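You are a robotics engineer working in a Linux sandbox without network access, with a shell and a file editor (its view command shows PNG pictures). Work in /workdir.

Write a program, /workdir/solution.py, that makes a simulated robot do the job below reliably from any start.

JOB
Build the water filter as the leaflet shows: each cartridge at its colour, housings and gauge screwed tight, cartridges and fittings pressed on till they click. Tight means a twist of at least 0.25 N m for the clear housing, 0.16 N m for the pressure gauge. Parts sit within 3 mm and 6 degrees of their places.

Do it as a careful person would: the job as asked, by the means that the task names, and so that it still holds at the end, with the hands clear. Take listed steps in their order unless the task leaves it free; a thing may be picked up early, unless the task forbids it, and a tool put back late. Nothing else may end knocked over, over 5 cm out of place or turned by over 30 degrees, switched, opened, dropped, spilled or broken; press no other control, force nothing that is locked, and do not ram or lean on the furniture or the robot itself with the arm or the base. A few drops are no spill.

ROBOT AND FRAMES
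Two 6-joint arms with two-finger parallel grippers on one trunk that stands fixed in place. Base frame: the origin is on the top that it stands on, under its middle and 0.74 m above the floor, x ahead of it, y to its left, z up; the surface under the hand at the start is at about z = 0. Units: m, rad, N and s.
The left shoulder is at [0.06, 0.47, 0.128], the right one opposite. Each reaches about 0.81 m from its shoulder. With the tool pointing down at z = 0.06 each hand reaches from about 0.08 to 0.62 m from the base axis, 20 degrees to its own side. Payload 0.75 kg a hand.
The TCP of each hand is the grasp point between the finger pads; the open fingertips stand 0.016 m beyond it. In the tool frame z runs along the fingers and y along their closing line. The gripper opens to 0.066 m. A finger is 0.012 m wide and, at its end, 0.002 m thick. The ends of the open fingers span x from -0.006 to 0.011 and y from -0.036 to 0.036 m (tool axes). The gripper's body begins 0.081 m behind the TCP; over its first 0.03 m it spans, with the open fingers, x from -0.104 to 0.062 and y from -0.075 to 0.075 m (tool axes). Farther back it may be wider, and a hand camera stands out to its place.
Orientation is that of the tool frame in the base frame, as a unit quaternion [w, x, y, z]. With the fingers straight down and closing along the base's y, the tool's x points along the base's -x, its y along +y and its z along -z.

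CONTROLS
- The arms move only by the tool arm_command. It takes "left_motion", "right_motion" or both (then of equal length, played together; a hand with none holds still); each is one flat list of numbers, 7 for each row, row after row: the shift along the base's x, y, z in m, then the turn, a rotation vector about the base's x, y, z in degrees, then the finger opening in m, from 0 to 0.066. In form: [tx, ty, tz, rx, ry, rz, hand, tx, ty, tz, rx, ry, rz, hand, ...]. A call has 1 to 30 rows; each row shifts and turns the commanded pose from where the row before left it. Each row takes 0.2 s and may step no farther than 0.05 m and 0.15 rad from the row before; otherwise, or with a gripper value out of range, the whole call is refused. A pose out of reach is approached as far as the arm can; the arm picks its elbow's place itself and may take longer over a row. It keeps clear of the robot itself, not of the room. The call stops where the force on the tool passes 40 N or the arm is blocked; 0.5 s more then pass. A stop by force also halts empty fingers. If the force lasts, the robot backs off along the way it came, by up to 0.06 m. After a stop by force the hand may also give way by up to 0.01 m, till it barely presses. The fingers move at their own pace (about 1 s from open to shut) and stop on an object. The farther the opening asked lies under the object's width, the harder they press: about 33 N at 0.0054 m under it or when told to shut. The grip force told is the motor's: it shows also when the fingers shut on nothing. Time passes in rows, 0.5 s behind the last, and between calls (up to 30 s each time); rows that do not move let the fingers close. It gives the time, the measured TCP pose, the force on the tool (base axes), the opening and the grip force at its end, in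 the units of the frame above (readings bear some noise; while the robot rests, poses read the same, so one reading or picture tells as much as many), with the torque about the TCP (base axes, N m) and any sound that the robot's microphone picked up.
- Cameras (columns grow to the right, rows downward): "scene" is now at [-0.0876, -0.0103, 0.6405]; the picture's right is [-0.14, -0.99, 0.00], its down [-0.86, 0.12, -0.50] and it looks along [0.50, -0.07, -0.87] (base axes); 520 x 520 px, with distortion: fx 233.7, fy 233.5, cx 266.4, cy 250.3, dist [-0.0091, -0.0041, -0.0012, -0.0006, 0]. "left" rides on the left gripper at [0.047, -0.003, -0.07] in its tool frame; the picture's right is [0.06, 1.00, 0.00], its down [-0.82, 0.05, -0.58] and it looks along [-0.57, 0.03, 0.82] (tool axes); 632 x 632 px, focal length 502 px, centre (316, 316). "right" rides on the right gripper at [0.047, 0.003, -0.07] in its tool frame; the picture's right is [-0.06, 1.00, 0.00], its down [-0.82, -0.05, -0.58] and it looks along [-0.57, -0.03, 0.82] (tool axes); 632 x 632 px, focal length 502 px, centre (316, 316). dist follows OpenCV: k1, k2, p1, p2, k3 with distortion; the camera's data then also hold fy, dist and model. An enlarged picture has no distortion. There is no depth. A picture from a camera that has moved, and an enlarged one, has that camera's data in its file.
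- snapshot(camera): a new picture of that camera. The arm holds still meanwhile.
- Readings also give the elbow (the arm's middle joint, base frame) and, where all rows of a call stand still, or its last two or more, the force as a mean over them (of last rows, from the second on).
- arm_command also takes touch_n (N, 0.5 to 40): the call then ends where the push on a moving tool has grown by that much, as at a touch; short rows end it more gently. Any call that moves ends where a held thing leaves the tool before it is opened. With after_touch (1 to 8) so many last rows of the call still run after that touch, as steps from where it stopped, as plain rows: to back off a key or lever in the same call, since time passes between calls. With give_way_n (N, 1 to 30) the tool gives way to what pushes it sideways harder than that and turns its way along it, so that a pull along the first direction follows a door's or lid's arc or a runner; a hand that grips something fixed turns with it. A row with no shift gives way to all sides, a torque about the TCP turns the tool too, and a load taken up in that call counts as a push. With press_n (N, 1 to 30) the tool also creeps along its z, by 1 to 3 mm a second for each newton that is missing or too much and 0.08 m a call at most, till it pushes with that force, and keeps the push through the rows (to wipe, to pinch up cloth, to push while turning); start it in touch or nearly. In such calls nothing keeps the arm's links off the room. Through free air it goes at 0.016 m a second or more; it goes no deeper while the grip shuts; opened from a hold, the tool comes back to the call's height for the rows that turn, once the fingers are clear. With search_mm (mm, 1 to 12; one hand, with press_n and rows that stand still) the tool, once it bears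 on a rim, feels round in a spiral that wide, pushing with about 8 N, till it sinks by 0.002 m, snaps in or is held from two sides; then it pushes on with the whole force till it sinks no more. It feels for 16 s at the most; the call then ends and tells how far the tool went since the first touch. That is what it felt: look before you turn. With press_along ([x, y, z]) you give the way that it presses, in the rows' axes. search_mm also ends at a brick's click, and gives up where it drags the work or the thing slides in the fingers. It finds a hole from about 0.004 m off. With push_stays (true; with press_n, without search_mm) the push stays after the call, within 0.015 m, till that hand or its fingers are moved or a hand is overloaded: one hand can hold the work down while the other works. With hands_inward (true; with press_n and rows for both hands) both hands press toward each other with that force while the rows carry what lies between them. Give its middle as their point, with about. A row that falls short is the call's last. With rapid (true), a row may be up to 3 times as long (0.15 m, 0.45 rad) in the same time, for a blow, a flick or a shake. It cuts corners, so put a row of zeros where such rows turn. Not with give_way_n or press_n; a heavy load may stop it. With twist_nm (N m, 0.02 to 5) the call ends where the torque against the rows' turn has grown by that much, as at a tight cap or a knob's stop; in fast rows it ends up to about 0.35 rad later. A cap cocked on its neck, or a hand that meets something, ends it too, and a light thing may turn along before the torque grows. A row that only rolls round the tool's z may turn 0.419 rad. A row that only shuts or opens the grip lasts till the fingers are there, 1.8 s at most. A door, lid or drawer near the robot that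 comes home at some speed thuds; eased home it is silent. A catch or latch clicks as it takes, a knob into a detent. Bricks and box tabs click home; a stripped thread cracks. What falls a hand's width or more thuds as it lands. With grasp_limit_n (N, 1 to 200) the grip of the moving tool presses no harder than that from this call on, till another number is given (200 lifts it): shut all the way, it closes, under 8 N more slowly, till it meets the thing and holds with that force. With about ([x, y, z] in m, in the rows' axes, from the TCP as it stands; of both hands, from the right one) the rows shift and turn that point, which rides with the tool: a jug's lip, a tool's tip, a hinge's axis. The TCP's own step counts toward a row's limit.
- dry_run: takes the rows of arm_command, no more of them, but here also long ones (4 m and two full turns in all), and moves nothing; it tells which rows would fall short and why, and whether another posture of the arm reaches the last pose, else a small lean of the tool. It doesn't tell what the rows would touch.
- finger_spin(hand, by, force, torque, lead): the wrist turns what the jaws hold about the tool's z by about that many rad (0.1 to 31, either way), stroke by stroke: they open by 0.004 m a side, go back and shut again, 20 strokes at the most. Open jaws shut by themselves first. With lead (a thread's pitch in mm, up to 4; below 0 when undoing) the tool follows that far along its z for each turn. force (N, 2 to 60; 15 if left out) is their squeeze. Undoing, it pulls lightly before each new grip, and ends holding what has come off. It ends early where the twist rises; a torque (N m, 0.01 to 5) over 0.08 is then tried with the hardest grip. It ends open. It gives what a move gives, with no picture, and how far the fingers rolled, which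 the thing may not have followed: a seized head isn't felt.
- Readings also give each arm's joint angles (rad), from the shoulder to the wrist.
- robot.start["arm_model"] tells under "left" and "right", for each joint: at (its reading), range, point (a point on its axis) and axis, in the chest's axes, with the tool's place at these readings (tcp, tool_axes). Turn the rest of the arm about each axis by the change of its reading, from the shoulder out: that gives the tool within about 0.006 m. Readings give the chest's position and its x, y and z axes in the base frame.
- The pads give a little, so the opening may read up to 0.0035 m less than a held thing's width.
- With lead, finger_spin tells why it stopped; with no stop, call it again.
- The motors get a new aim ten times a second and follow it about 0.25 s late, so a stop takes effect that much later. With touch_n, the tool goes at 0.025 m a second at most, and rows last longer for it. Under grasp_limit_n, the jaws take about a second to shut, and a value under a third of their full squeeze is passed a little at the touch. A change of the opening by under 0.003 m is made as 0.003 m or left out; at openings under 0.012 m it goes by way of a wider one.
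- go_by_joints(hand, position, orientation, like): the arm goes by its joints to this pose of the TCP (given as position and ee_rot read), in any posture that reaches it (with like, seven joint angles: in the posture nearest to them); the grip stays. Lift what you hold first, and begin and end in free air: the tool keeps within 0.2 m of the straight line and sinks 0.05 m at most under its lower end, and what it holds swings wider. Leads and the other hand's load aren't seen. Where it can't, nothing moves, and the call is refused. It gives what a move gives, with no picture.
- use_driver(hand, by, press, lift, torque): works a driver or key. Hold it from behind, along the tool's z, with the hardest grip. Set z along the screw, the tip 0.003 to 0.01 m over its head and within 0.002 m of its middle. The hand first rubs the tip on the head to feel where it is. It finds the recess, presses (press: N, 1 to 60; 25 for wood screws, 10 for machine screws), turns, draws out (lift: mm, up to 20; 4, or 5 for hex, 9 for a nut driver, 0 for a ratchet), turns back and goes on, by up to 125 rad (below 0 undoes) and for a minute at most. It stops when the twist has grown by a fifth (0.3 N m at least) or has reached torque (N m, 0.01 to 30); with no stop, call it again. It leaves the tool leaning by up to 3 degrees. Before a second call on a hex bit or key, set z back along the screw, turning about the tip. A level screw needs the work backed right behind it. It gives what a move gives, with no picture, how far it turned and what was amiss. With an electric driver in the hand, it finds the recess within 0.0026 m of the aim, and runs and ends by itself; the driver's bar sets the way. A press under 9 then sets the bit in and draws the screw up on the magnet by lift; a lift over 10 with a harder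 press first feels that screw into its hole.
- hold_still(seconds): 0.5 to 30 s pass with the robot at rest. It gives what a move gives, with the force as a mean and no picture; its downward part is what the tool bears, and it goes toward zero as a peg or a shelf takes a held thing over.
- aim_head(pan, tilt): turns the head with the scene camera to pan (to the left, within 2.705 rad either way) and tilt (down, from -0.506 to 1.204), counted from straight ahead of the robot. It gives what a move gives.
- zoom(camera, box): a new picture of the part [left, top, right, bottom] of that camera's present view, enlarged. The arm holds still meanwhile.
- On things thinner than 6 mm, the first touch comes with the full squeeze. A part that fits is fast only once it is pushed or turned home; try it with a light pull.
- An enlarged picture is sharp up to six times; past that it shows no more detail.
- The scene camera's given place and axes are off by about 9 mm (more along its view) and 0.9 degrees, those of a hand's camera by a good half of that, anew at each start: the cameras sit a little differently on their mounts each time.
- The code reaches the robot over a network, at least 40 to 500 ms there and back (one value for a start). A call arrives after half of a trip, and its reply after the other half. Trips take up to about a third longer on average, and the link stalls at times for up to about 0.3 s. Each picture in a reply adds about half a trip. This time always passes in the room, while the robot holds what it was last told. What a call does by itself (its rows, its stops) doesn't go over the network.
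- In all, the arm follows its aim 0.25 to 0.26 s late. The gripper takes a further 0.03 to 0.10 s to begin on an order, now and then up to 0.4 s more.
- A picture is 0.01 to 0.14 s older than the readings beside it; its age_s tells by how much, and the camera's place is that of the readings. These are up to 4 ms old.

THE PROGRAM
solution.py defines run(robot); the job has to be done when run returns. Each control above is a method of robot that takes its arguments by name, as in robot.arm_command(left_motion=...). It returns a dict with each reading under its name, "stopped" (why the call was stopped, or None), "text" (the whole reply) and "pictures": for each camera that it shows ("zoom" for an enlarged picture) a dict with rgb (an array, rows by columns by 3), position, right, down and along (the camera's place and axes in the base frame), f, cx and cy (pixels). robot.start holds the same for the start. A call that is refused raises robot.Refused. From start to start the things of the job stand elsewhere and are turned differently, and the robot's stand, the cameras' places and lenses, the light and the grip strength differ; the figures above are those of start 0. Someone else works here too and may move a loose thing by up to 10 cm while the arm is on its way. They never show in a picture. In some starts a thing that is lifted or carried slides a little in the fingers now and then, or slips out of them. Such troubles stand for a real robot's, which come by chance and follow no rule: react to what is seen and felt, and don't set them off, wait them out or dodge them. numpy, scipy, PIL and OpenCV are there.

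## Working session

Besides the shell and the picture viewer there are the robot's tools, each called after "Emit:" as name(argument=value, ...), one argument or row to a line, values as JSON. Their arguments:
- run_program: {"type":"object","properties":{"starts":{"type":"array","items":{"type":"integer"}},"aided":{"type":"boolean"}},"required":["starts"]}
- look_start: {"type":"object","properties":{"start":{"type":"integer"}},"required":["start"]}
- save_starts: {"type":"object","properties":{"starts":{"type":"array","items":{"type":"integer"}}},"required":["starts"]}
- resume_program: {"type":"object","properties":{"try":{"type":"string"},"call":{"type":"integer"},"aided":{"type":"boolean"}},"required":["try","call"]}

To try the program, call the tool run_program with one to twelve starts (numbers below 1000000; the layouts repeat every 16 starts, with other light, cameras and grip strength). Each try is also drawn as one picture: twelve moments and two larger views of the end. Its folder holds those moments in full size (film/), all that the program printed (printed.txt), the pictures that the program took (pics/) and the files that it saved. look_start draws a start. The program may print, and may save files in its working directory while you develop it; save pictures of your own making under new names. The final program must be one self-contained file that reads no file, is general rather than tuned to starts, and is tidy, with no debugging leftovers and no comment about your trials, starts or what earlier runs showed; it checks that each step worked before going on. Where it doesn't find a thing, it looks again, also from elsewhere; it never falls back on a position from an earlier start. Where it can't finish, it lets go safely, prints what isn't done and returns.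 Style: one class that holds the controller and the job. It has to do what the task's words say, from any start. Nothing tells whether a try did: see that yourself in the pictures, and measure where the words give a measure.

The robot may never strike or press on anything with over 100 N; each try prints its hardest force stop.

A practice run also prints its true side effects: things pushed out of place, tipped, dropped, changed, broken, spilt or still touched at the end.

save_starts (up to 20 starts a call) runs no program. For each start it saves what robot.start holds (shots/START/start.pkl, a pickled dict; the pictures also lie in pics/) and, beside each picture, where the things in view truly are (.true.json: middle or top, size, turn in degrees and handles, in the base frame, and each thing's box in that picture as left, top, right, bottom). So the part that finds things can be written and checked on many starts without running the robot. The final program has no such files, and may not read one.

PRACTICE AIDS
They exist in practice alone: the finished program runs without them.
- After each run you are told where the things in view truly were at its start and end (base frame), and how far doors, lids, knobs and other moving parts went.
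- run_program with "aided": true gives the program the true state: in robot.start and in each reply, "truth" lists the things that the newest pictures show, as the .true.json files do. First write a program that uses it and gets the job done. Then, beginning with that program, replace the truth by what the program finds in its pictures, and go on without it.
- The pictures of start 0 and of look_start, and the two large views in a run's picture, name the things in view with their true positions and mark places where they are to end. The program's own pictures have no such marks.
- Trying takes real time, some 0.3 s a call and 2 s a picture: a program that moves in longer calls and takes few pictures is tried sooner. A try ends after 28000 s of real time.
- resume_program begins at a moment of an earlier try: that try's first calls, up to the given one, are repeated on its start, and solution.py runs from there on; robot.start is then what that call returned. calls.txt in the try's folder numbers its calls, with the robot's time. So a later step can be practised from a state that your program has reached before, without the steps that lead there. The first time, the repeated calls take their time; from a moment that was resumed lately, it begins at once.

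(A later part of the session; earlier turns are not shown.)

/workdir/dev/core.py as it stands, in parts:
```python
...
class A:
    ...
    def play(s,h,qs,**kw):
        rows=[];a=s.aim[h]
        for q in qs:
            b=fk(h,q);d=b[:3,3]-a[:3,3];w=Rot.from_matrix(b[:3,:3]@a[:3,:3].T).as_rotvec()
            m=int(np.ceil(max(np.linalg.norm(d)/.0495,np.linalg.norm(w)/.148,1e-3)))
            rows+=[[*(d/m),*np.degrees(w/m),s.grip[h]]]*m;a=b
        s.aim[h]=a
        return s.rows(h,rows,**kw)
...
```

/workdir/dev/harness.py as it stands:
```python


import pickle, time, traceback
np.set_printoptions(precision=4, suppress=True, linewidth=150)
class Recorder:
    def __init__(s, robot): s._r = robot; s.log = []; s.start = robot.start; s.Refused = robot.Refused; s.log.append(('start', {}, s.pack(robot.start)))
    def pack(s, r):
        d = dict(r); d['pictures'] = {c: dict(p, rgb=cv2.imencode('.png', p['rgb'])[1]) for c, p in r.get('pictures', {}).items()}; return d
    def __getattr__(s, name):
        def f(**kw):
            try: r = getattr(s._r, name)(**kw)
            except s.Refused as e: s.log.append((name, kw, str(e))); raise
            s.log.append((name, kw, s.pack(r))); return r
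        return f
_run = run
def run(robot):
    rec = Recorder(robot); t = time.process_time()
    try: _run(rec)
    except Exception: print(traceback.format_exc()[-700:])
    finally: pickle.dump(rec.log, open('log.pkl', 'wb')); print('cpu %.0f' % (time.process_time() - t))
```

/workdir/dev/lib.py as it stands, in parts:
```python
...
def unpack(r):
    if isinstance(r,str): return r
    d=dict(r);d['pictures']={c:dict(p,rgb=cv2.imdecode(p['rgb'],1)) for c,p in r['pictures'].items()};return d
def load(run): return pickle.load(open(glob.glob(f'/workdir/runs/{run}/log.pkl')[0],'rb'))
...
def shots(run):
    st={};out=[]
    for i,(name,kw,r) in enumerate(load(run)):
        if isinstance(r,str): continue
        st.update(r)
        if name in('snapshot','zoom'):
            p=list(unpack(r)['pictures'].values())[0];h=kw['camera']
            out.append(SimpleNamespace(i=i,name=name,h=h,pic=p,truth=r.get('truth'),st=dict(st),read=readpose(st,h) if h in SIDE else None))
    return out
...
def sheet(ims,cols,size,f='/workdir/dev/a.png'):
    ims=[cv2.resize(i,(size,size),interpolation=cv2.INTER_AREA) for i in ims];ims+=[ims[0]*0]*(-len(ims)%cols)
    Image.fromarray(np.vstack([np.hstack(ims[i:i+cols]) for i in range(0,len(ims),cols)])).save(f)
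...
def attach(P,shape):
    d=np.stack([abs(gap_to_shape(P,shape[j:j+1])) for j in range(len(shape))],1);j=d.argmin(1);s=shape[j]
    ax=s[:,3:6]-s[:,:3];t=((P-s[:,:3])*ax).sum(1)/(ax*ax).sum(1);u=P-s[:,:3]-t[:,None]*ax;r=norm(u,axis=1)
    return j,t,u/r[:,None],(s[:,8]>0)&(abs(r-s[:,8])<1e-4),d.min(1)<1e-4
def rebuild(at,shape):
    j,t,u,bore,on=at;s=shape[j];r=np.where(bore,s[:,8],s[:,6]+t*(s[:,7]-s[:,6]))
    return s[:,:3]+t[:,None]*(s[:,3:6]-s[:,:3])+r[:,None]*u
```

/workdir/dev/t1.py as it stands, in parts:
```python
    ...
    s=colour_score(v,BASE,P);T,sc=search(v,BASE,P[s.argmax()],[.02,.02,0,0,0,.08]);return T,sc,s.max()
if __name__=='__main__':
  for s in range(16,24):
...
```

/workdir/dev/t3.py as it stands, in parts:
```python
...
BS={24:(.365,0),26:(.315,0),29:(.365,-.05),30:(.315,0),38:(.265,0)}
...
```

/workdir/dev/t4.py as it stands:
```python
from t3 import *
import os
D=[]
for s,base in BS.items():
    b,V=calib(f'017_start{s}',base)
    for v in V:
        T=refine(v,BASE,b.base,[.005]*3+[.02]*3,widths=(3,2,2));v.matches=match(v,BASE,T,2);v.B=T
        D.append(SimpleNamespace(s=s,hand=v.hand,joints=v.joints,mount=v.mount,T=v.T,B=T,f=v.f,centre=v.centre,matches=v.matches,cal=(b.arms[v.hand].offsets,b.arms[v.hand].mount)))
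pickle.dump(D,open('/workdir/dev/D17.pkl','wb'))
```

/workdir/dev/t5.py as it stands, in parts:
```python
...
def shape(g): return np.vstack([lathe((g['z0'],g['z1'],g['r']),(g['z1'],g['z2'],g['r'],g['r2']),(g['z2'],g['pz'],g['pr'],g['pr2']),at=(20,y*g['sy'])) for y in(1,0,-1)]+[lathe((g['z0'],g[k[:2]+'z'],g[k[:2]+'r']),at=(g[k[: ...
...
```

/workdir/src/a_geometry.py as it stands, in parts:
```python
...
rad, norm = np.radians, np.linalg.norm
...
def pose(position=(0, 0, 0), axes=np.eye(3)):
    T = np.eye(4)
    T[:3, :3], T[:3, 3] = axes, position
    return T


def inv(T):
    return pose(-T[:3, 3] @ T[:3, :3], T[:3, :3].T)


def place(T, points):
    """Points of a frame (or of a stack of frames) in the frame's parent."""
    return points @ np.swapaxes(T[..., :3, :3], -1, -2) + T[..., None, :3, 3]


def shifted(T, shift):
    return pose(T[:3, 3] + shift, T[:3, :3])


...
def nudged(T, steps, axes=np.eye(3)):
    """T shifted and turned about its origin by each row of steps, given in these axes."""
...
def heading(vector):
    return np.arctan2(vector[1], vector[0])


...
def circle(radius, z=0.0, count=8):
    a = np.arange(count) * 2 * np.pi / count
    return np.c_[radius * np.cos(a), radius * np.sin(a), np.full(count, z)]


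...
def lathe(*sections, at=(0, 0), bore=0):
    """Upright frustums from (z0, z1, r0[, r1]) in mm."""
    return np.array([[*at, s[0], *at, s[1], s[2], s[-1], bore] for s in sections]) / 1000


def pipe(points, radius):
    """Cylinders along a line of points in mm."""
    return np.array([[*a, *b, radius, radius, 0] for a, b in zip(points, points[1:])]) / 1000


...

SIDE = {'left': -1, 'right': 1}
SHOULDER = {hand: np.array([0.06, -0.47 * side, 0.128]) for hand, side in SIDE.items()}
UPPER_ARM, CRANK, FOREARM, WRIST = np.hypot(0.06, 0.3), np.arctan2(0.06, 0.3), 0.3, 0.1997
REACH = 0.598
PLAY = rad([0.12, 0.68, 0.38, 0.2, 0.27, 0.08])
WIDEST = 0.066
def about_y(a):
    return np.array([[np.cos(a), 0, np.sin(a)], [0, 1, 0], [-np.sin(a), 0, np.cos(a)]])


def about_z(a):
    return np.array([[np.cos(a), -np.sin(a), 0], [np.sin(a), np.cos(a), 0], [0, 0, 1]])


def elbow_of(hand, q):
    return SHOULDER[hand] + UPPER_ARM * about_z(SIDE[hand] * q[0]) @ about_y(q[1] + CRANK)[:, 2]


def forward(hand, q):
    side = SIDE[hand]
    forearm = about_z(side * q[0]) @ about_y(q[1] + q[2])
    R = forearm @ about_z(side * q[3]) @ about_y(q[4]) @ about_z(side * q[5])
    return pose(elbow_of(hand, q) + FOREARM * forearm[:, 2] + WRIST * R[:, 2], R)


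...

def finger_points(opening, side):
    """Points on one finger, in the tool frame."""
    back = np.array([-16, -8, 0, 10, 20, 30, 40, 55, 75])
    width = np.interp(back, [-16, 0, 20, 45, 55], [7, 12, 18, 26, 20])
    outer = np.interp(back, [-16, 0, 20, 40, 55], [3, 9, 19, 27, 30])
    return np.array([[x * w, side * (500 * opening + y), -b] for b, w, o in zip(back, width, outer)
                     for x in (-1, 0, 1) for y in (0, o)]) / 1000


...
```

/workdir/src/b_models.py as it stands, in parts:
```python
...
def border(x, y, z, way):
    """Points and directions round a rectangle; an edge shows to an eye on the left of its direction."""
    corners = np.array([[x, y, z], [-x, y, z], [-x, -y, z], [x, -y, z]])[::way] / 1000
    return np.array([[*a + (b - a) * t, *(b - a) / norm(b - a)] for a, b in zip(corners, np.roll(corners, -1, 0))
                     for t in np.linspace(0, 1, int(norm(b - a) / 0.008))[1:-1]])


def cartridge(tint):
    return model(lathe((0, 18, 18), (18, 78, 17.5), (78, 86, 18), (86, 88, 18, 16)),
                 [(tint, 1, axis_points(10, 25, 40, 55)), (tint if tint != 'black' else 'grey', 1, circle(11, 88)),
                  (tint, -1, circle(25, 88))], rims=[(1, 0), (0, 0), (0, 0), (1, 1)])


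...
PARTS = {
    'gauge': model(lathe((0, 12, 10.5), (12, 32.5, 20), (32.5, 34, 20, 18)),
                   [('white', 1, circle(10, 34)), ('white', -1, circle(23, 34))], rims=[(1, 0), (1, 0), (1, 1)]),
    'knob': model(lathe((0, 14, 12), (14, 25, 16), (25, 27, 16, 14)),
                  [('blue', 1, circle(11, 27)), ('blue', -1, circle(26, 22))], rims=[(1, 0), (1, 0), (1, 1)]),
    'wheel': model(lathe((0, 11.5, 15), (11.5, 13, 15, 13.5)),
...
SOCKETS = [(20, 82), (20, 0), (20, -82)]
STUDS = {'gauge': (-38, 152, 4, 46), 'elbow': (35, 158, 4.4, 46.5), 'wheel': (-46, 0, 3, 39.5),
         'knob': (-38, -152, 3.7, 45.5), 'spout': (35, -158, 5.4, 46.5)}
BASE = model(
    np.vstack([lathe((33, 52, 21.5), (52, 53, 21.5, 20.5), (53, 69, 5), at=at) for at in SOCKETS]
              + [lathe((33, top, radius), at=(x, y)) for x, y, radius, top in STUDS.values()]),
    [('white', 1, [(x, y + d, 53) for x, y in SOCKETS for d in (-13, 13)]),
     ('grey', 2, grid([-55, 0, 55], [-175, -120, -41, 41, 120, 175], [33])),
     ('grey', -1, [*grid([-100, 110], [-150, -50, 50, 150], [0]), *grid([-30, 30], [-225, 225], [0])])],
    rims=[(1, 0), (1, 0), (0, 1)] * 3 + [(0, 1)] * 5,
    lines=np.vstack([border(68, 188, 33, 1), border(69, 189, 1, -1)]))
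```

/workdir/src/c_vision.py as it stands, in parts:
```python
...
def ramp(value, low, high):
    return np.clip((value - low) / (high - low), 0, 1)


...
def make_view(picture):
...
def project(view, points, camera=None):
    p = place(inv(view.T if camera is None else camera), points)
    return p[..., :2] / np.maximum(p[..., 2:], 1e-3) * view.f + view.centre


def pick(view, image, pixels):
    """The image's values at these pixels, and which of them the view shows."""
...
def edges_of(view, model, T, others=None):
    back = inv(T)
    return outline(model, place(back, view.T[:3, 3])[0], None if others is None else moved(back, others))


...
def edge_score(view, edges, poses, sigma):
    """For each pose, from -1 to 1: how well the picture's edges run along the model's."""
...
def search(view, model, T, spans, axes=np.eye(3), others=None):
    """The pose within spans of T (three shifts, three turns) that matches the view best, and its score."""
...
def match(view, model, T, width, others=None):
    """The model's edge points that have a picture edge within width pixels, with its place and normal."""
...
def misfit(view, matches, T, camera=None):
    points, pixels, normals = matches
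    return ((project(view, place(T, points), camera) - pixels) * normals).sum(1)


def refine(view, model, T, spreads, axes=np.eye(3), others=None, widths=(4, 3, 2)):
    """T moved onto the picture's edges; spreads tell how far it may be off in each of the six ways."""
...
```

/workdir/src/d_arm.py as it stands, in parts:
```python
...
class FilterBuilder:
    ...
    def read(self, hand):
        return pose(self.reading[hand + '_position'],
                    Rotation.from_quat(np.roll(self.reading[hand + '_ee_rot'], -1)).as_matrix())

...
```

```bash
cd /workdir; python3 - <<'E'
s=open('src/b_models.py').read()
s=s.replace("""(-38, 152, 4, 46), 'elbow': (35, 158, 4.4, 46.5), 'wheel': (-46, 0, 3, 39.5),""","""(-38, 152, 4.1, 44.8), 'elbow': (35, 158, 4.7, 45.5), 'wheel': (-46, 0, 3, 39.3),""").replace("(-38, -152, 3.7, 45.5), 'spout': (35, -158, 5.4, 46.5)","(-38, -152, 3.9, 45.5), 'spout': (35, -158, 5.8, 45.7)")
s=s.replace("(33, 52, 21.5), (52, 53, 21.5, 20.5), (53, 69, 5)","(33, 52, 21.7), (52, 53, 21.7, 20.9), (53, 68.2, 5)").replace("border(68, 188, 33, 1), border(69, 189, 1, -1)","border(69.1, 189.1, 30.5, 1), border(69.4, 189.5, 1.9, -1)")
open('src/b_models.py','w').write(s)
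E
python3 dev/t4.py; cat > dev/t6.py <<'E'
from t3 import *
D=pickle.load(open('/workdir/dev/D17.pkl','rb'))
def grav(h,q):
    def U(q):
        T=forward(h,q);p=T[:3,3];R=T[:3,:3];e=elbow_of(h,q); w=p-WRIST*R[:,2]
        com=w+R[:,2]*.095-R[:,0]*.03
        return 9.81*(.6*com[2]+.12*w[2]+.7*(w[2]+e[2])/2+.8*(e[2]*.7))
    return np.array([-(U(q+1e-5*e)-U(q))/1e-5 for e in np.eye(6)])
def fwd(hand,q,L):
    side=SIDE[hand];R0=about_z(side*q[0]);e=SHOULDER[hand]+(UPPER_ARM+L[0])*R0@about_y(q[1]+CRANK)[:,2]
    F=R0@about_y(q[1]+q[2]);R=F@about_z(side*q[3])@about_y(q[4])@about_z(side*q[5]);return pose(e+(FOREARM+L[1])*F[:,2]+WRIST*R[:,2],R)
for d in D:
    d.g=grav(d.hand,d.joints);P,U,N=d.matches;k=slice(None,None,2);d.m=(P[k],U[k],N[k]);d.r0=np.median(abs(misfit(d,d.m,d.B)))
for s,base in BS.items():
  for h in SIDE:
    V=[d for d in D if d.s==s and d.hand==h];B=pose([*base,0]);o=f'{s}{h[0]} free {np.mean([d.r0 for d in V]):.2f} '
    for nm,(tr,sag,ln,sc) in dict(none=(0,0,0,0),tr=(1,0,0,0),sag=(0,1,0,0),ln=(0,0,1,0),sc=(0,0,0,1),trsag=(1,1,0,0)).items():
        sp=np.r_[[.04]*6,[.005]*3,[.008]*3,np.array([.01]*3)*tr,np.array([0,.005,.005,.05,.05,0])*sag,np.array([.005]*2)*ln,np.array([.02]*6)*sc]
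        def res(x):
            y=x*sp;return np.concatenate([x*1]+[misfit(d,d.m,B,shifted(fwd(h,d.joints+y[:6]+y[15:21]*d.g+y[23:29]*(d.joints-[.7,.2,1.3,0,1.6,0]),y[21:23]),y[12:15])@nudged(d.mount,y[6:12])) for d in V])
        r=least_squares(res,np.zeros(29),loss='soft_l1',f_scale=1,max_nfev=25);y=r.x*sp
        o+=f'| {nm} {np.median(abs(r.fun[29:])):.2f} '+{'tr':str((y[12:15]*1000).round(1)),'sag':str(np.degrees(y[16:20]).round(2)),'ln':str((y[21:23]*1000).round(1)),'sc':str((y[23:29]*100).round(1))}.get(nm,'')
    print(o,flush=True)
E
python3 dev/t6.py
```

```text
24l free 0.28 | none 0.53 | tr 0.35 [ 2.5 -0.6 -0.1]| sag 0.43 [0.01 0.04 0.54 1.1 ]| ln 0.36 [1.7 0.9]| sc 0.34 [-0.4  0.1  0.4  0.   0.3 -0. ]| trsag 0.34 
24r free 0.24 | none 0.95 | tr 0.30 [-4.6 -1.8 -2.5]| sag 0.57 [-0.01  0.    0.13 -1.41]| ln 0.39 [-3.6 -2.2]| sc 0.38 [ 1.2  0.5 -0.3 -0.7 -0.8  0.2]| trsag 0.30 
26l free 0.29 | none 1.04 | tr 0.46 [15.9  3.6  4.2]| sag 0.61 [ 0.05  1.24 -1.66 -0.56]| ln 0.85 [5.  1.5]| sc 0.68 [-1.3 -0.5  0.7  2.7  2.5 -0.1]| trsag 0.42 
26r free 0.32 | none 0.57 | tr 0.37 [-2.2 -1.2 -1.2]| sag 0.42 [ 0.02 -0.18  0.45  0.04]| ln 0.38 [-1.8 -1.6]| sc 0.37 [ 0.5  0.4 -0.  -0.1 -0.4  0.1]| trsag 0.37 
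29l free 0.26 | none 0.54 | tr 0.28 [-6.7  2.1 -2.3]| sag 0.30 [ 0.08 -1.41  1.76  3.16]| ln 0.30 [-4.9 -2.9]| sc 0.26 [ 1.3  1.2 -0.7 -0.6 -2.4  0.2]| trsag 0.28 
29r free 0.28 | none 1.08 | tr 0.37 [-5.2 -3.9  2.1]| sag 0.73 [ 0.01  0.47 -1.41 -3.38]| ln 0.60 [-5.6 -3.5]| sc 0.37 [ 1.9  1.4  0.4 -0.7 -0.3  0.2]| trsag 0.33 
30l free 0.28 | none 0.76 | tr 0.35 [8.3 1.7 0.3]| sag 0.44 [ 0.03  0.62 -0.72  0.02]| ln 0.53 [2.8 1.3]| sc 0.47 [-0.8 -0.3  0.3  0.8  1.  -0.1]| trsag 0.33 
30r free 0.32 | none 0.64 | tr 0.35 [ 8.7 -3.4  1.9]| sag 0.44 [ 0.09  1.49 -0.73 -0.92]| ln 0.52 [ 3.2 -0. ]| sc 0.49 [-0.6 -0.2 -0.   1.7  0.6 -0.2]| trsag 0.33 
38l free 0.34 | none 0.81 | tr 0.37 [-4.7  2.1  1. ]| sag 0.46 [ 0.   -0.38  0.27 -0.63]| ln 0.53 [-3.8 -2.3]| sc 0.43 [ 1.2  0.8  0.  -0.8 -0.9  0.1]| trsag 0.37 
38r free 0.30 | none 0.35 | tr 0.33 [-2.   0.9 -1.3]| sag 0.33 [-0.   -0.28  0.07  0.36]| ln 0.34 [ 0.4 -0.9]| sc 0.34 [ 0.   0.3  0.1 -0.1 -0.1  0. ]| trsag 0.33 
```

```bash
cd /workdir
python3 - <<'E'
s=open('src/a_geometry.py').read()
i=s.index("SIDE = {");j=s.index("UPPER_ARM,")
s=s[:i]+s[j:]
i=s.index("def elbow_of");j=s.index("def finger_points")
s=s[:i]+'''def elbow_of(arm, q):
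    return place(arm.stand, UPPER_ARM * about_z(arm.side * q[0]) @ about_y(q[1] + CRANK)[:, 2])[0]


def forward(arm, q):
    forearm = arm.stand[:3, :3] @ about_z(arm.side * q[0]) @ about_y(q[1] + q[2])
    R = forearm @ about_z(arm.side * q[3]) @ about_y(q[4]) @ about_z(arm.side * q[5])
    return pose(elbow_of(arm, q) + FOREARM * forearm[:, 2] + WRIST * R[:, 2], R)


def stretch(arm, T):
    return norm(T[:3, 3] - WRIST * T[:3, 2] - arm.stand[:3, 3])


def inverse(arm, T):
    T = inv(arm.stand) @ T
    w = T[:3, 3] - WRIST * T[:3, 2]
    bend = np.arccos(np.clip((w @ w - UPPER_ARM ** 2 - FOREARM ** 2) / (2 * UPPER_ARM * FOREARM), -1, 0.9995))
    rise = np.arctan2(norm(w[:2]), w[2]) - np.arctan2(FOREARM * np.sin(bend), UPPER_ARM + FOREARM * np.cos(bend))
    M = (about_z(heading(w)) @ about_y(rise + bend)).T @ T[:3, :3]
    return np.array([arm.side * heading(w), rise - CRANK, bend + CRANK, arm.side * np.arctan2(M[1, 2], M[0, 2]),
                     np.arccos(np.clip(M[2, 2], -1, 1)), arm.side * np.arctan2(M[2, 1], -M[2, 0])])


def joint_path(arm, q, goals, step):
    """Joint angles from q on, along straight lines of the TCP through the goals."""
    path = [q]
    for goal in goals:
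        q, end = path[-1], inverse(arm, goal)
        start = forward(arm, q)[:3, 3]
        count = int(np.ceil(max(norm(goal[:3, 3] - start) / step, abs(end - q).max() / 0.13, 1e-3)))
        path += [inverse(arm, pose(start + (goal[:3, 3] - start) * t, forward(arm, q + (end - q) * t)[:3, :3]))
                 for t in np.arange(1, count + 1) / count]
    return path


def tool_pose(position, yaw, tilt=0.0):
    """Fingers down, closing across yaw, their tips leaning toward yaw by tilt."""
    return pose(position, about_z(yaw) @ about_y(np.pi - tilt))


def bearing(arm, position):
    return heading(position - arm.stand[:3, 3])


'''+s[j:]
open('src/a_geometry.py','w').write(s)
E
cat > src/d_arm.py <<'E'


# ---------------------------------------------------------------- the robot at work

class Setback(Exception):
    """A step did not go as planned."""


class FilterBuilder:
    def __init__(self, robot):
        self.robot = robot
        self.reading = dict(robot.start)
        self.arms = [self.new_arm('left', -1), self.new_arm('right', 1)]
        self.scene_fix = np.eye(4)
        self.base = None
        self.parts = []

    def new_arm(self, hand, side):
        """An arm's state: `told` is the arm as its readings have it, `errors` its calibration."""
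        stand = pose([0.06, -0.47 * side, 0.128])
        arm = SimpleNamespace(hand=hand, side=side, stand=stand, told=SimpleNamespace(side=side, stand=stand),
                              errors=np.zeros((3, 6)), opening=WIDEST, load=None, hold=None)
        self.forget_aim(arm)
        return arm

    # ------------------------------------------------------------ moving

    def call(self, control, **arguments):
        reply = getattr(self.robot, control)(**arguments)
        self.reading.update(reply)
        return reply

    def read(self, arm):
        return pose(self.reading[arm.hand + '_position'],
                    Rotation.from_quat(np.roll(self.reading[arm.hand + '_ee_rot'], -1)).as_matrix())

    def joints(self, arm):
        return inverse(arm.told, self.read(arm)) + arm.errors[0]

    def tool(self, arm):
        return forward(arm, self.joints(arm))

    def width(self, arm):
        return self.reading[arm.hand + '_grip_width']

    def forget_aim(self, arm):
        arm.aim, arm.bias = self.read(arm), np.zeros(6)

    def send(self, arm, rows, **options):
        """Plays rows; a stop, a short row or a press leaves the robot's aim where the hand is."""
        for i in range(0, len(rows), 30):
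            reply = self.call('arm_command', **{arm.hand + '_motion': np.ravel(rows[i:i + 30]).tolist()}, **options)
            reply['stopped'] = reply['stopped'] or ('out of reach' if 'out of reach' in reply['text'] else None)
            if reply['stopped'] or 'press_n' in options:
                self.forget_aim(arm)
                break
        return reply

    def wait(self, arm, rows=1, **options):
        return self.send(arm, [[0] * 6 + [arm.opening]] * rows, **options)

    def fingers(self, arm, opening):
        arm.opening = opening
        self.wait(arm)

    def lag(self, arm):
        return inverse(arm.told, arm.aim) - inverse(arm.told, self.read(arm))

    def move(self, arm, *goals, step=0.04, **options):
        """Moves through the goals, leading each joint by its sag and by its friction play."""
        path = joint_path(arm, self.joints(arm), goals, step)
        if step > 0.008:
            path[-1:] = [path[-2] + (path[-1] - path[-2]) * t for t in (0.55, 0.88, 1)]
        lag, rows = self.lag(arm), []
        for before, q in zip(path, path[1:]):
            way = q - before
            lag = lag + (arm.bias + np.sign(way) * PLAY - lag) * ramp(abs(way), 0, rad(0.06)) ** 2
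            aim = forward(arm.told, q - arm.errors[0] + lag)
            shift = aim[:3, 3] - arm.aim[:3, 3]
            spin = Rotation.from_matrix(aim[:3, :3] @ arm.aim[:3, :3].T).as_rotvec()
            count = int(np.ceil(max(norm(shift) / 0.0495, norm(spin) / 0.148, 1e-3)))
            rows += [[*shift / count, *np.degrees(spin) / count, arm.opening]] * count
            arm.aim = aim
        stopped = self.send(arm, rows, **options)['stopped']
        if stopped and 'touch_n' not in options:
            raise Setback(f'the {arm.hand} arm stopped: {stopped}')
        lag = self.lag(arm)
        arm.bias = np.clip(arm.bias, lag - PLAY, lag + PLAY)
        if step <= 0.008 and not stopped:
            sliding = (self.joints(arm) - path[0]) * np.sign(way) > rad(0.1)
            arm.bias[sliding] = (lag - np.sign(way) * PLAY)[sliding]
        return stopped

    def settle(self, arm, goal, tolerance=0.001, tries=4):
        """Creeps to the goal till the readings agree with it; gives the error that is left."""
        for _ in range(tries):
            self.move(arm, goal, step=0.004)
            error = self.tool(arm)[:3, 3] - goal[:3, 3]
            if norm(error * [1, 1, 0.6]) < tolerance:
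                break
        return error
E
cat > src/e_seeing.py <<'E'

    # ------------------------------------------------------------ seeing

    @staticmethod
    def camera_pose(arm, view, errors):
        """Where a hand's camera truly was, given the errors of the joints, its mount and the arm's stand."""
        true = SimpleNamespace(side=arm.side, stand=nudged(arm.told.stand, errors[2]))
        return forward(true, view.joints + errors[0]) @ nudged(view.mount, errors[1])

    def hand_view(self, arm, picture):
        view = make_view(picture)
        view.joints, view.mount = inverse(arm.told, self.read(arm)), inv(self.read(arm)) @ view.T
        for side in (-1, 1):
            points = finger_points(self.width(arm), side)
            pixels = project(view, points[points[:, 2] > -0.045], nudged(view.mount, arm.errors[1]))
            hull = cv2.convexHull(pixels.clip(-3000, 3000).astype('i4'))
            cv2.fillConvexPoly(view.open, hull, 0)
            cv2.polylines(view.open, [hull], True, 0, int(view.f / 35))
        view.T = self.camera_pose(arm, view, arm.errors)
        return view

    def register(self, view):
        """Where the base shows in a view whose camera is only roughly placed, and how well it does."""
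        T, _ = search(view, BASE, self.base, [0.05, 0.05, 0, 0, 0, 0.1])
        T = refine(view, BASE, T, [0.02] * 3 + [0.05] * 3, widths=(14, 10, 6, 4, 2))
        return T, edge_score(view, edges_of(view, BASE, T), T, 1)

    def adjust(self, arm, views):
        """Fits an arm's errors so that all its views show the base at one place; gives the worst misfit."""
        spreads = np.array([[0.02, 0.01, 0.01, 0.04, 0.04, 0.04], [0.005] * 3 + [0.008] * 3,
                            [0.02, 0.02, 0.005, 0.005, 0.005, 0.03]])

        def misfits(errors):
            return [misfit(view, view.matches, self.base, self.camera_pose(arm, view, errors)) for view in views]

        x = (arm.errors / spreads).ravel()
        for scale in (20, 0.7):
            x = least_squares(lambda x: np.concatenate([x, *misfits(x.reshape(3, 6) * spreads)]),
                              x, loss='soft_l1', f_scale=scale, max_nfev=15).x
        arm.errors = x.reshape(3, 6) * spreads
        arm.stand = nudged(arm.told.stand, arm.errors[2])
        for view in views:
            view.T = self.camera_pose(arm, view, arm.errors)
        return max(np.median(abs(m)) for m in misfits(arm.errors))
E
sed -i "s/if h in SIDE else None/if h!='scene' else None/" dev/lib.py
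cat > dev/t3.py <<'E'
from lib import *
def fake(run):
    st=unpack(load(run)[0][2]);b=FilterBuilder(SimpleNamespace(start=st));b.A={a.hand:a for a in b.arms};return b
def calib(run,base,verbose=False):
    b=fake(run);b.base=pose([*base,0]);S=shots(run)
    for a in b.arms:
        V=[]
        for k,s in enumerate(S):
            if s.h!=a.hand or s.name=='zoom' or (k+1<len(S) and S[k+1].name=='zoom'): continue
            b.reading=s.st;v=b.hand_view(a,s.pic);v.rgb=s.pic['rgb'];T,sc=b.register(v)
            v.matches=match(v,BASE,T,2);V.append(v)
            if len(V)<2: b.adjust(a,V)
        b.adjust(a,V)
        for v in V: v.matches=match(v,BASE,b.base,2)
        w=b.adjust(a,V);a.V=V
        if verbose: print(a.hand[0],round(w,2),np.degrees(a.errors[0]).round(1),*[np.r_[e[:3]*1000,np.degrees(e[3:])].round(1) for e in a.errors[1:]])
    return b
BS={24:(.365,0),26:(.315,0),29:(.365,-.05),30:(.315,0),38:(.265,0)}
def calibrated(s):
    b=fake(f'017_start{s}');b.base=pose([*BS[s],0])
    for a,e in zip(b.arms,pickle.load(open('/workdir/dev/cal17.pkl','rb'))[s]): a.errors=e;a.stand=nudged(a.told.stand,e[2])
    return b
if __name__=='__main__':
  out={}
  for s,base in BS.items():
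    t=time.time();b=calib(f'017_start{s}',base,1);print(s,'t',round(time.time()-t))
    out[s]=[a.errors for a in b.arms]
  pickle.dump(out,open('/workdir/dev/cal17.pkl','wb'))
E
python3 dev/t3.py
cat > dev/t7.py <<'E'
from t3 import *
NAME={'pressure gauge':'gauge','blue knob':'knob','yellow month wheel':'wheel','inlet elbow':'elbow','red seal ring':'ring','clear housing':'housing','swan neck spout':'spout'}
NAME.update({c+' cartridge':c+' cartridge' for c in('white','black','green')})
def truepose(t):
    k=NAME[t['name']];R=about_z(rad(t['yaw']+180));off={'elbow':.0075,'spout':.0255}.get(k,0)
    return k,pose(np.array([*t['centre'][:2],.012 if k=='ring' else 0])-R[:,0]*off,R)
def partviews(kinds=None,which=('zoom','snapshot')):
    for s in BS:
        b=calibrated(s)
        for sh in shots(f'017_start{s}'):
            if sh.h=='scene' or sh.name not in which: continue
            b.reading=sh.st;v=None
            for t in sh.truth:
                if t['name'] not in NAME: continue
                k,T=truepose(t)
                if kinds and k not in kinds: continue
                if v is None: v=b.hand_view(b.A[sh.h],sh.pic);v.rgb=sh.pic['rgb']
                P=place(T,PARTS[k].shape[:,:6].reshape(-1,3))
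                if pick(v,v.open,project(v,P))[1].all() and norm(T[:3,3]-v.T[:3,3])<.4: yield s,v,k,T
def crop(v,m,T,size=300,col=(255,0,255),r=1,others=None):
    u=project(v,place(T,edges_of(v,m,T)[0]));c=(u.min(0)+u.max(0))/2;w=(u.max(0)-u.min(0)).max()/2+10;k=size/2/w
    im=cv2.warpAffine(v.rgb,np.array([[k,0,(w-c[0]+.5)*k-.5],[0,k,(w-c[1]+.5)*k-.5]]),(size,size),flags=cv2.INTER_CUBIC);im=(255*(im/255)**.7).astype('u1')
    for p in (u-c+w+.5)*k: cv2.circle(im,tuple(p.astype(int).tolist()),r,col,-1)
    return im
if __name__=='__main__':
    ims={}
    for s,v,k,T in partviews(which=('zoom',)):
        if len(ims.setdefault(k,[]))<2: ims[k].append(crop(v,PARTS[k],T,320))
    sheet([i for k in ims for i in ims[k]],5,320)
E
python3 dev/t7.py
```

```text
l 0.38 [ 0.1 -0.5  0.2 -1.2  0.9 -0.6] [ 8.3  0.4 -9.9  0.2 -0.5  0. ] [ 3.1 -1.1  1.6  0.4  0.5 -0.3]
r 0.35 [-0.  -0.4 -0.1  1.1 -1.2 -1.7] [-1.   0.8  5.8  0.3 -0.2 -0. ] [-3.7 -2.1 -0.9  0.   0.4 -0.1]
24 t 10
l 0.74 [ 0.1  0.4  0.9  0.4  3.1 -2. ] [ 1.3  1.2  1.6  0.6 -0.1 -0. ] [15.   3.5  3.1  0.  -0.6 -0.2]
r 0.56 [-0.2  0.2 -0.2  2.6 -0.6 -2. ] [ 4.  -2.6 -6.3 -0.1  0.1 -0.1] [-1.6 -2.2 -1.4  0.2 -0.3 -0.4]
26 t 9
l 0.32 [-0.2  0.1 -0.4  2.8 -1.6 -0. ] [ 0.5  4.4  2.9 -0.5 -0.1 -0.1] [-6.8  2.6 -2.3 -0.1 -0.1  0.6]
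r 0.48 [-0.   0.3  0.1  1.5 -2.6 -3.4] [-7.1  0.2  8.1  0.4  0.8  0.4] [-6.  -3.8  0.1  0.1 -0.5 -0. ]
29 t 6
l 0.4 [-0.   0.4  0.1  1.1  1.7 -0.2] [ 3.1 -1.3  4.7 -0.5 -0.7 -0.1] [ 8.1  1.8  0.1 -0.1 -0.3  0.1]
r 0.58 [-0.   0.7  0.2  1.5  1.4 -4.1] [ 0.5  1.8 -7.  -0.2  0.4 -0.1] [ 8.1 -3.8  1.1  0.2 -0.5 -0. ]
30 t 9
l 0.49 [ 0.1 -0.7  0.9 -0.8 -2.8 -2. ] [-9.7 -0.5 -2.7  0.7  0.3  0. ] [-5.   1.1  2.   0.3  0.2 -0.3]
r 0.39 [ 0.2  0.2  0.2 -1.  -1.4 -2.1] [-9.8  3.1  4.5 -0.5 -0.2 -0. ] [-2.2  0.5 -1.2  0.3 -0.1  0.4]
38 t 8
```

View /workdir/dev/a.png

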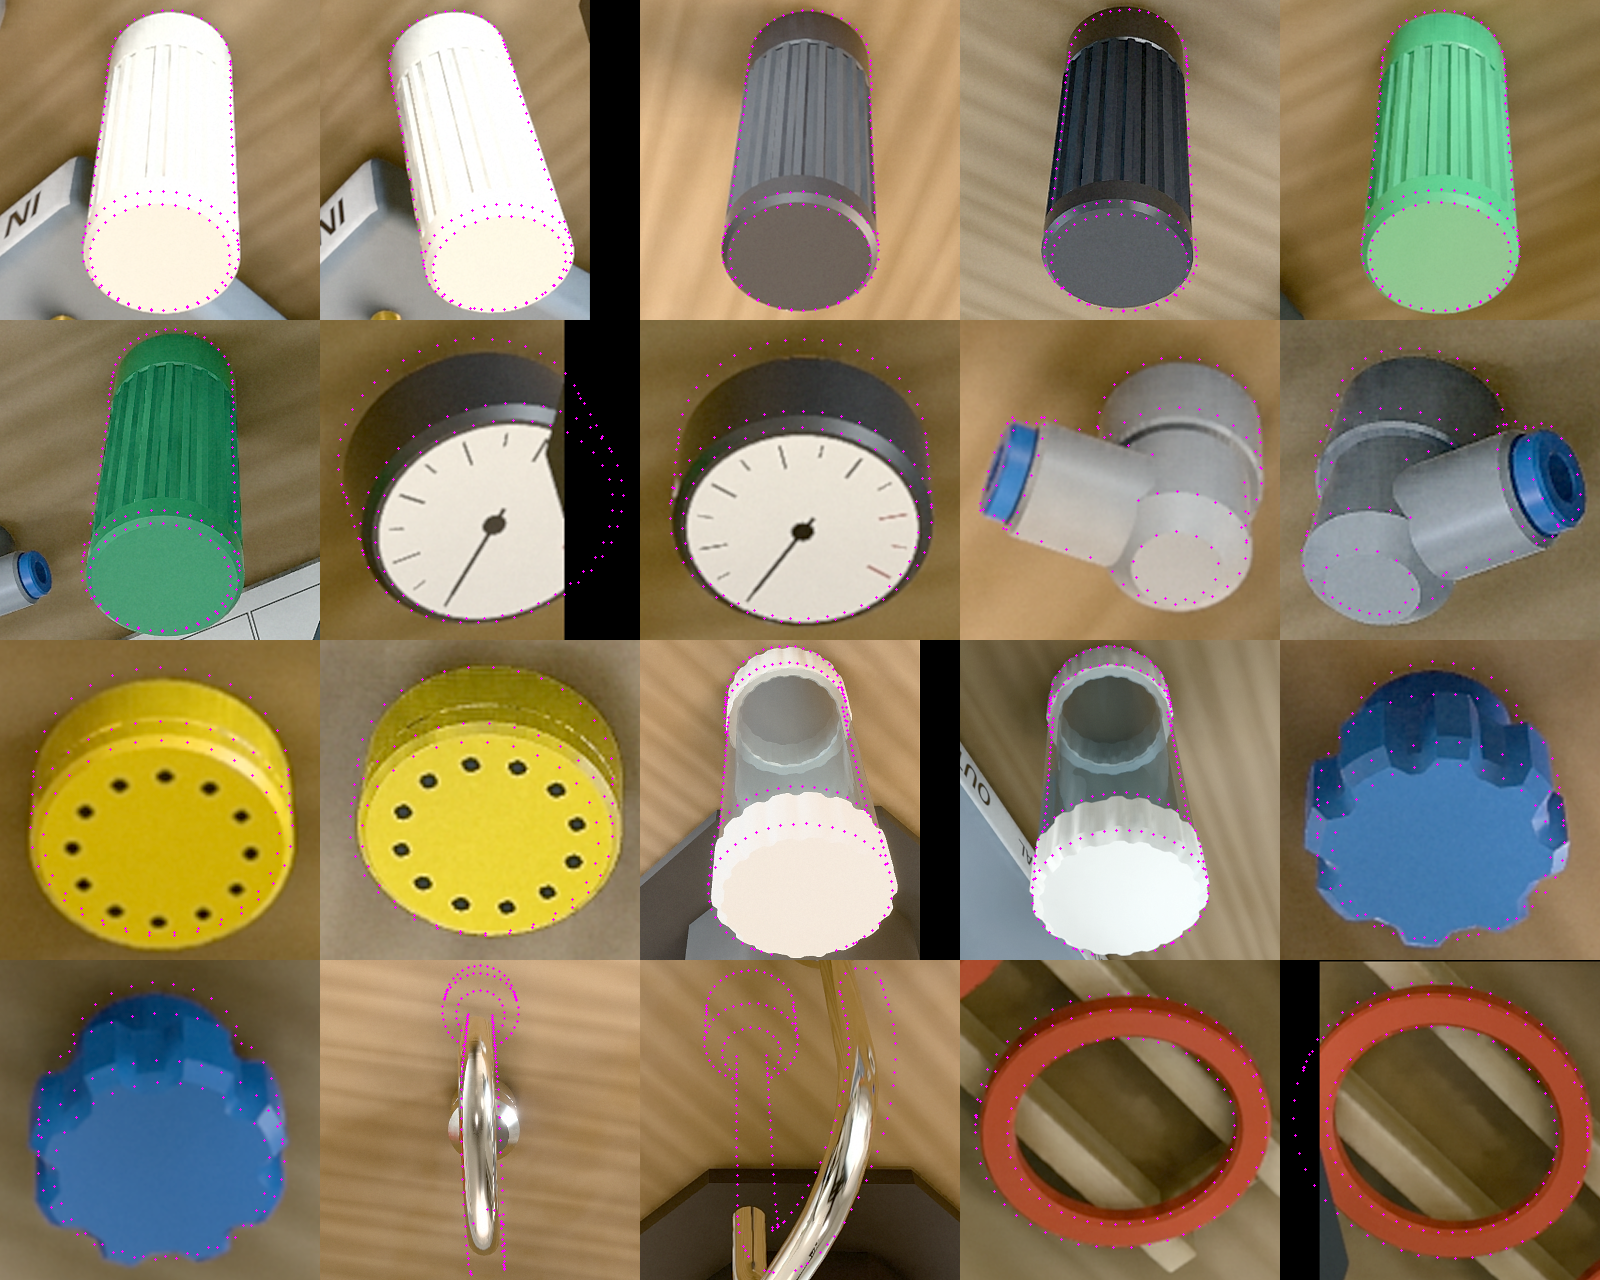

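```bash
cd /workdir; sed -i "s/R=about_z(rad(t\['yaw'\]+180));/R=about_z(rad(t['yaw']+(180 if k=='elbow' else 0)));/" dev/t7.py; cat > dev/t8.py <<'E'
from t7 import *
def neck(R,zc): return [(R-R*np.cos(a),0,zc+R*np.sin(a)) for a in np.linspace(0,np.pi,11)]
F={
'gauge':(lambda a:lathe((0,a[0],a[1]),(a[0],a[2],a[3]),(a[2],a[4],a[3],a[5])),[13,10.5,32.5,20,34,18]),
'knob':(lambda a:lathe((0,a[0],a[1]),(a[0],a[2],a[3]),(a[2],a[4],a[3],a[5])),[14,12,25,16,27,14]),
'wheel':(lambda a:lathe((0,a[0],a[1]),(a[0],a[2],a[1],a[3])),[11.5,15,13,13.5]),
'elbow':(lambda a:np.vstack([lathe((0,a[0],a[1]),(a[0],a[2],a[3]),(a[2],a[4],a[3],a[5])),pipe([(5,0,a[6]),(a[7],0,a[6])],a[8]),pipe([(a[7],0,a[6]),(a[9],0,a[6])],a[10])]),[15,12.5,32,10.5,36,6.5,26,23.5,8.5,27.5,7]),
'ring':(lambda a:lathe((a[3],a[0],a[1]),bore=a[2]),[6,28,22.3,.5]),
'cartridge':(lambda a:lathe((0,18,a[0]),(18,78,a[1]),(78,a[2],a[3]),(a[2],a[4],a[3],a[5])),[18,17.5,86,18,88,16]),
'housing':(lambda a:lathe((0,a[0],a[1]),(a[0],a[2],a[3]),(a[2],a[4],a[5]),(a[4],128,a[5],a[6])),[19,27,108,25,126,27,25]),
'spout':(lambda a:np.vstack([lathe((0,a[0],a[1]),(a[0],a[2],a[1],a[3])),pipe([(0,0,a[2]),*neck(a[4],a[5]),(2*a[4],0,a[6])],a[7])]),[24,15,30,10,31,105,88,5])}
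ims=[]
for name in sys.argv[1:]:
    f,a=F[name];a=np.array(a,float);a0=a.copy();kinds=[k for k in PARTS if name in k];m=PARTS[kinds[0]];m.shape=f(a)
    V=list(partviews(kinds));V.sort(key=lambda x:norm(x[3][:3,3]-x[1].T[:3,3])/x[1].f);V=V[:14];Ts=[x[3] for x in V]
    for w in(8,6,4,3,2,2,2):
        A=np.eye(len(a))/9;bb=-(a-a0)/9;R=[]
        for i,(s,v,k,T0) in enumerate(V):
            T=Ts[i]=refine(v,m,Ts[i],[.002,.002,.0003,0,0,.03],widths=(w,));M=match(v,m,T,w);at=attach(M[0],m.shape)
            rs=lambda a,x:misfit(v,(rebuild(at,f(a)),*M[1:]),nudged(T,x));z=np.zeros(6);r=rs(a,z)
            Jg=np.stack([(rs(a+1e-3*e,z)-r)/1e-3 for e in np.eye(len(a))],1);Jx=np.stack([(rs(a,1e-6*e)-r)/1e-6 for e in np.eye(6)[[0,1,5]]],1)
            W=1/(1+(r/(w/3))**2);H=np.linalg.inv(Jx.T@(W[:,None]*Jx)+np.eye(3));C=Jg.T@(W[:,None]*Jx);A+=Jg.T@(W[:,None]*Jg)-C@H@C.T;bb-=Jg.T@(W*r)-C@H@Jx.T@(W*r);R.append(r)
        a+=np.linalg.solve(A,bb);m.shape=f(a)
    print(name,len(V),a.round(1),round(np.median(abs(np.concatenate(R))),2),'pos err',np.array([norm(T[:2,3]-x[3][:2,3])*1000 for T,x in zip(Ts,V)]).round(1),flush=True)
    ims+=[crop(V[i][1],m,Ts[i],400) for i in(0,3)]
sheet(ims,4,400)
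E
python3 dev/t8.py gauge knob wheel elbow ring cartridge housing spout
```

```text
gauge 14 [15.2 10.5 31.9 19.8 35.1 18.1] 0.48 pos err [1.8 3.  1.3 4.2 5.6 5.7 4.1 2.6 1.7 2.3 5.9 6.7 3.5 3.8]
knob 14 [12.3 11.5 22.8 16.6 25.5 15. ] 0.72 pos err [1.5 3.3 1.1 2.1 0.7 3.1 2.  1.1 0.7 0.9 1.8 0.6 1.  0.9]
wheel 14 [11.4 15.  12.  14.7] 0.27 pos err [0.8 1.4 0.2 1.2 0.1 1.4 0.8 0.4 0.2 0.  0.2 2.2 0.6 0.8]
elbow 14 [14.7 12.6 31.3 10.6 35.4  6.5 24.8 23.8  8.6 27.9  6.8] 0.28 pos err [1.1 1.  0.9 1.5 0.6 0.5 1.7 1.  0.3 0.2 0.3 1.4 0.4 0.9]
ring 14 [ 5.7 28.4 21.9  1.3] 0.33 pos err [0.5 0.9 1.8 1.  0.9 1.1 1.1 1.  0.5 0.8 0.8 1.2 0.5 0.6]
cartridge 14 [17.9 17.9 85.7 18.  87.3 16.5] 0.31 pos err [0.9 0.6 1.  0.2 0.2 0.3 0.6 1.  0.8 1.1 0.3 0.8 1.1 0.4]
housing 13 [ 18.5  27.6 109.8  26.4 123.8  27.5  23.3] 0.4 pos err [0.8 1.4 0.6 0.7 1.7 0.8 1.2 0.8 0.7 0.9 0.5 2.4 0.3]
spout 6 [ 21.2  15.4  29.9  10.8  31.8 102.4  85.    4.5] 0.69 pos err [3.8 0.8 2.2 9.7 2.6 5.4]
```

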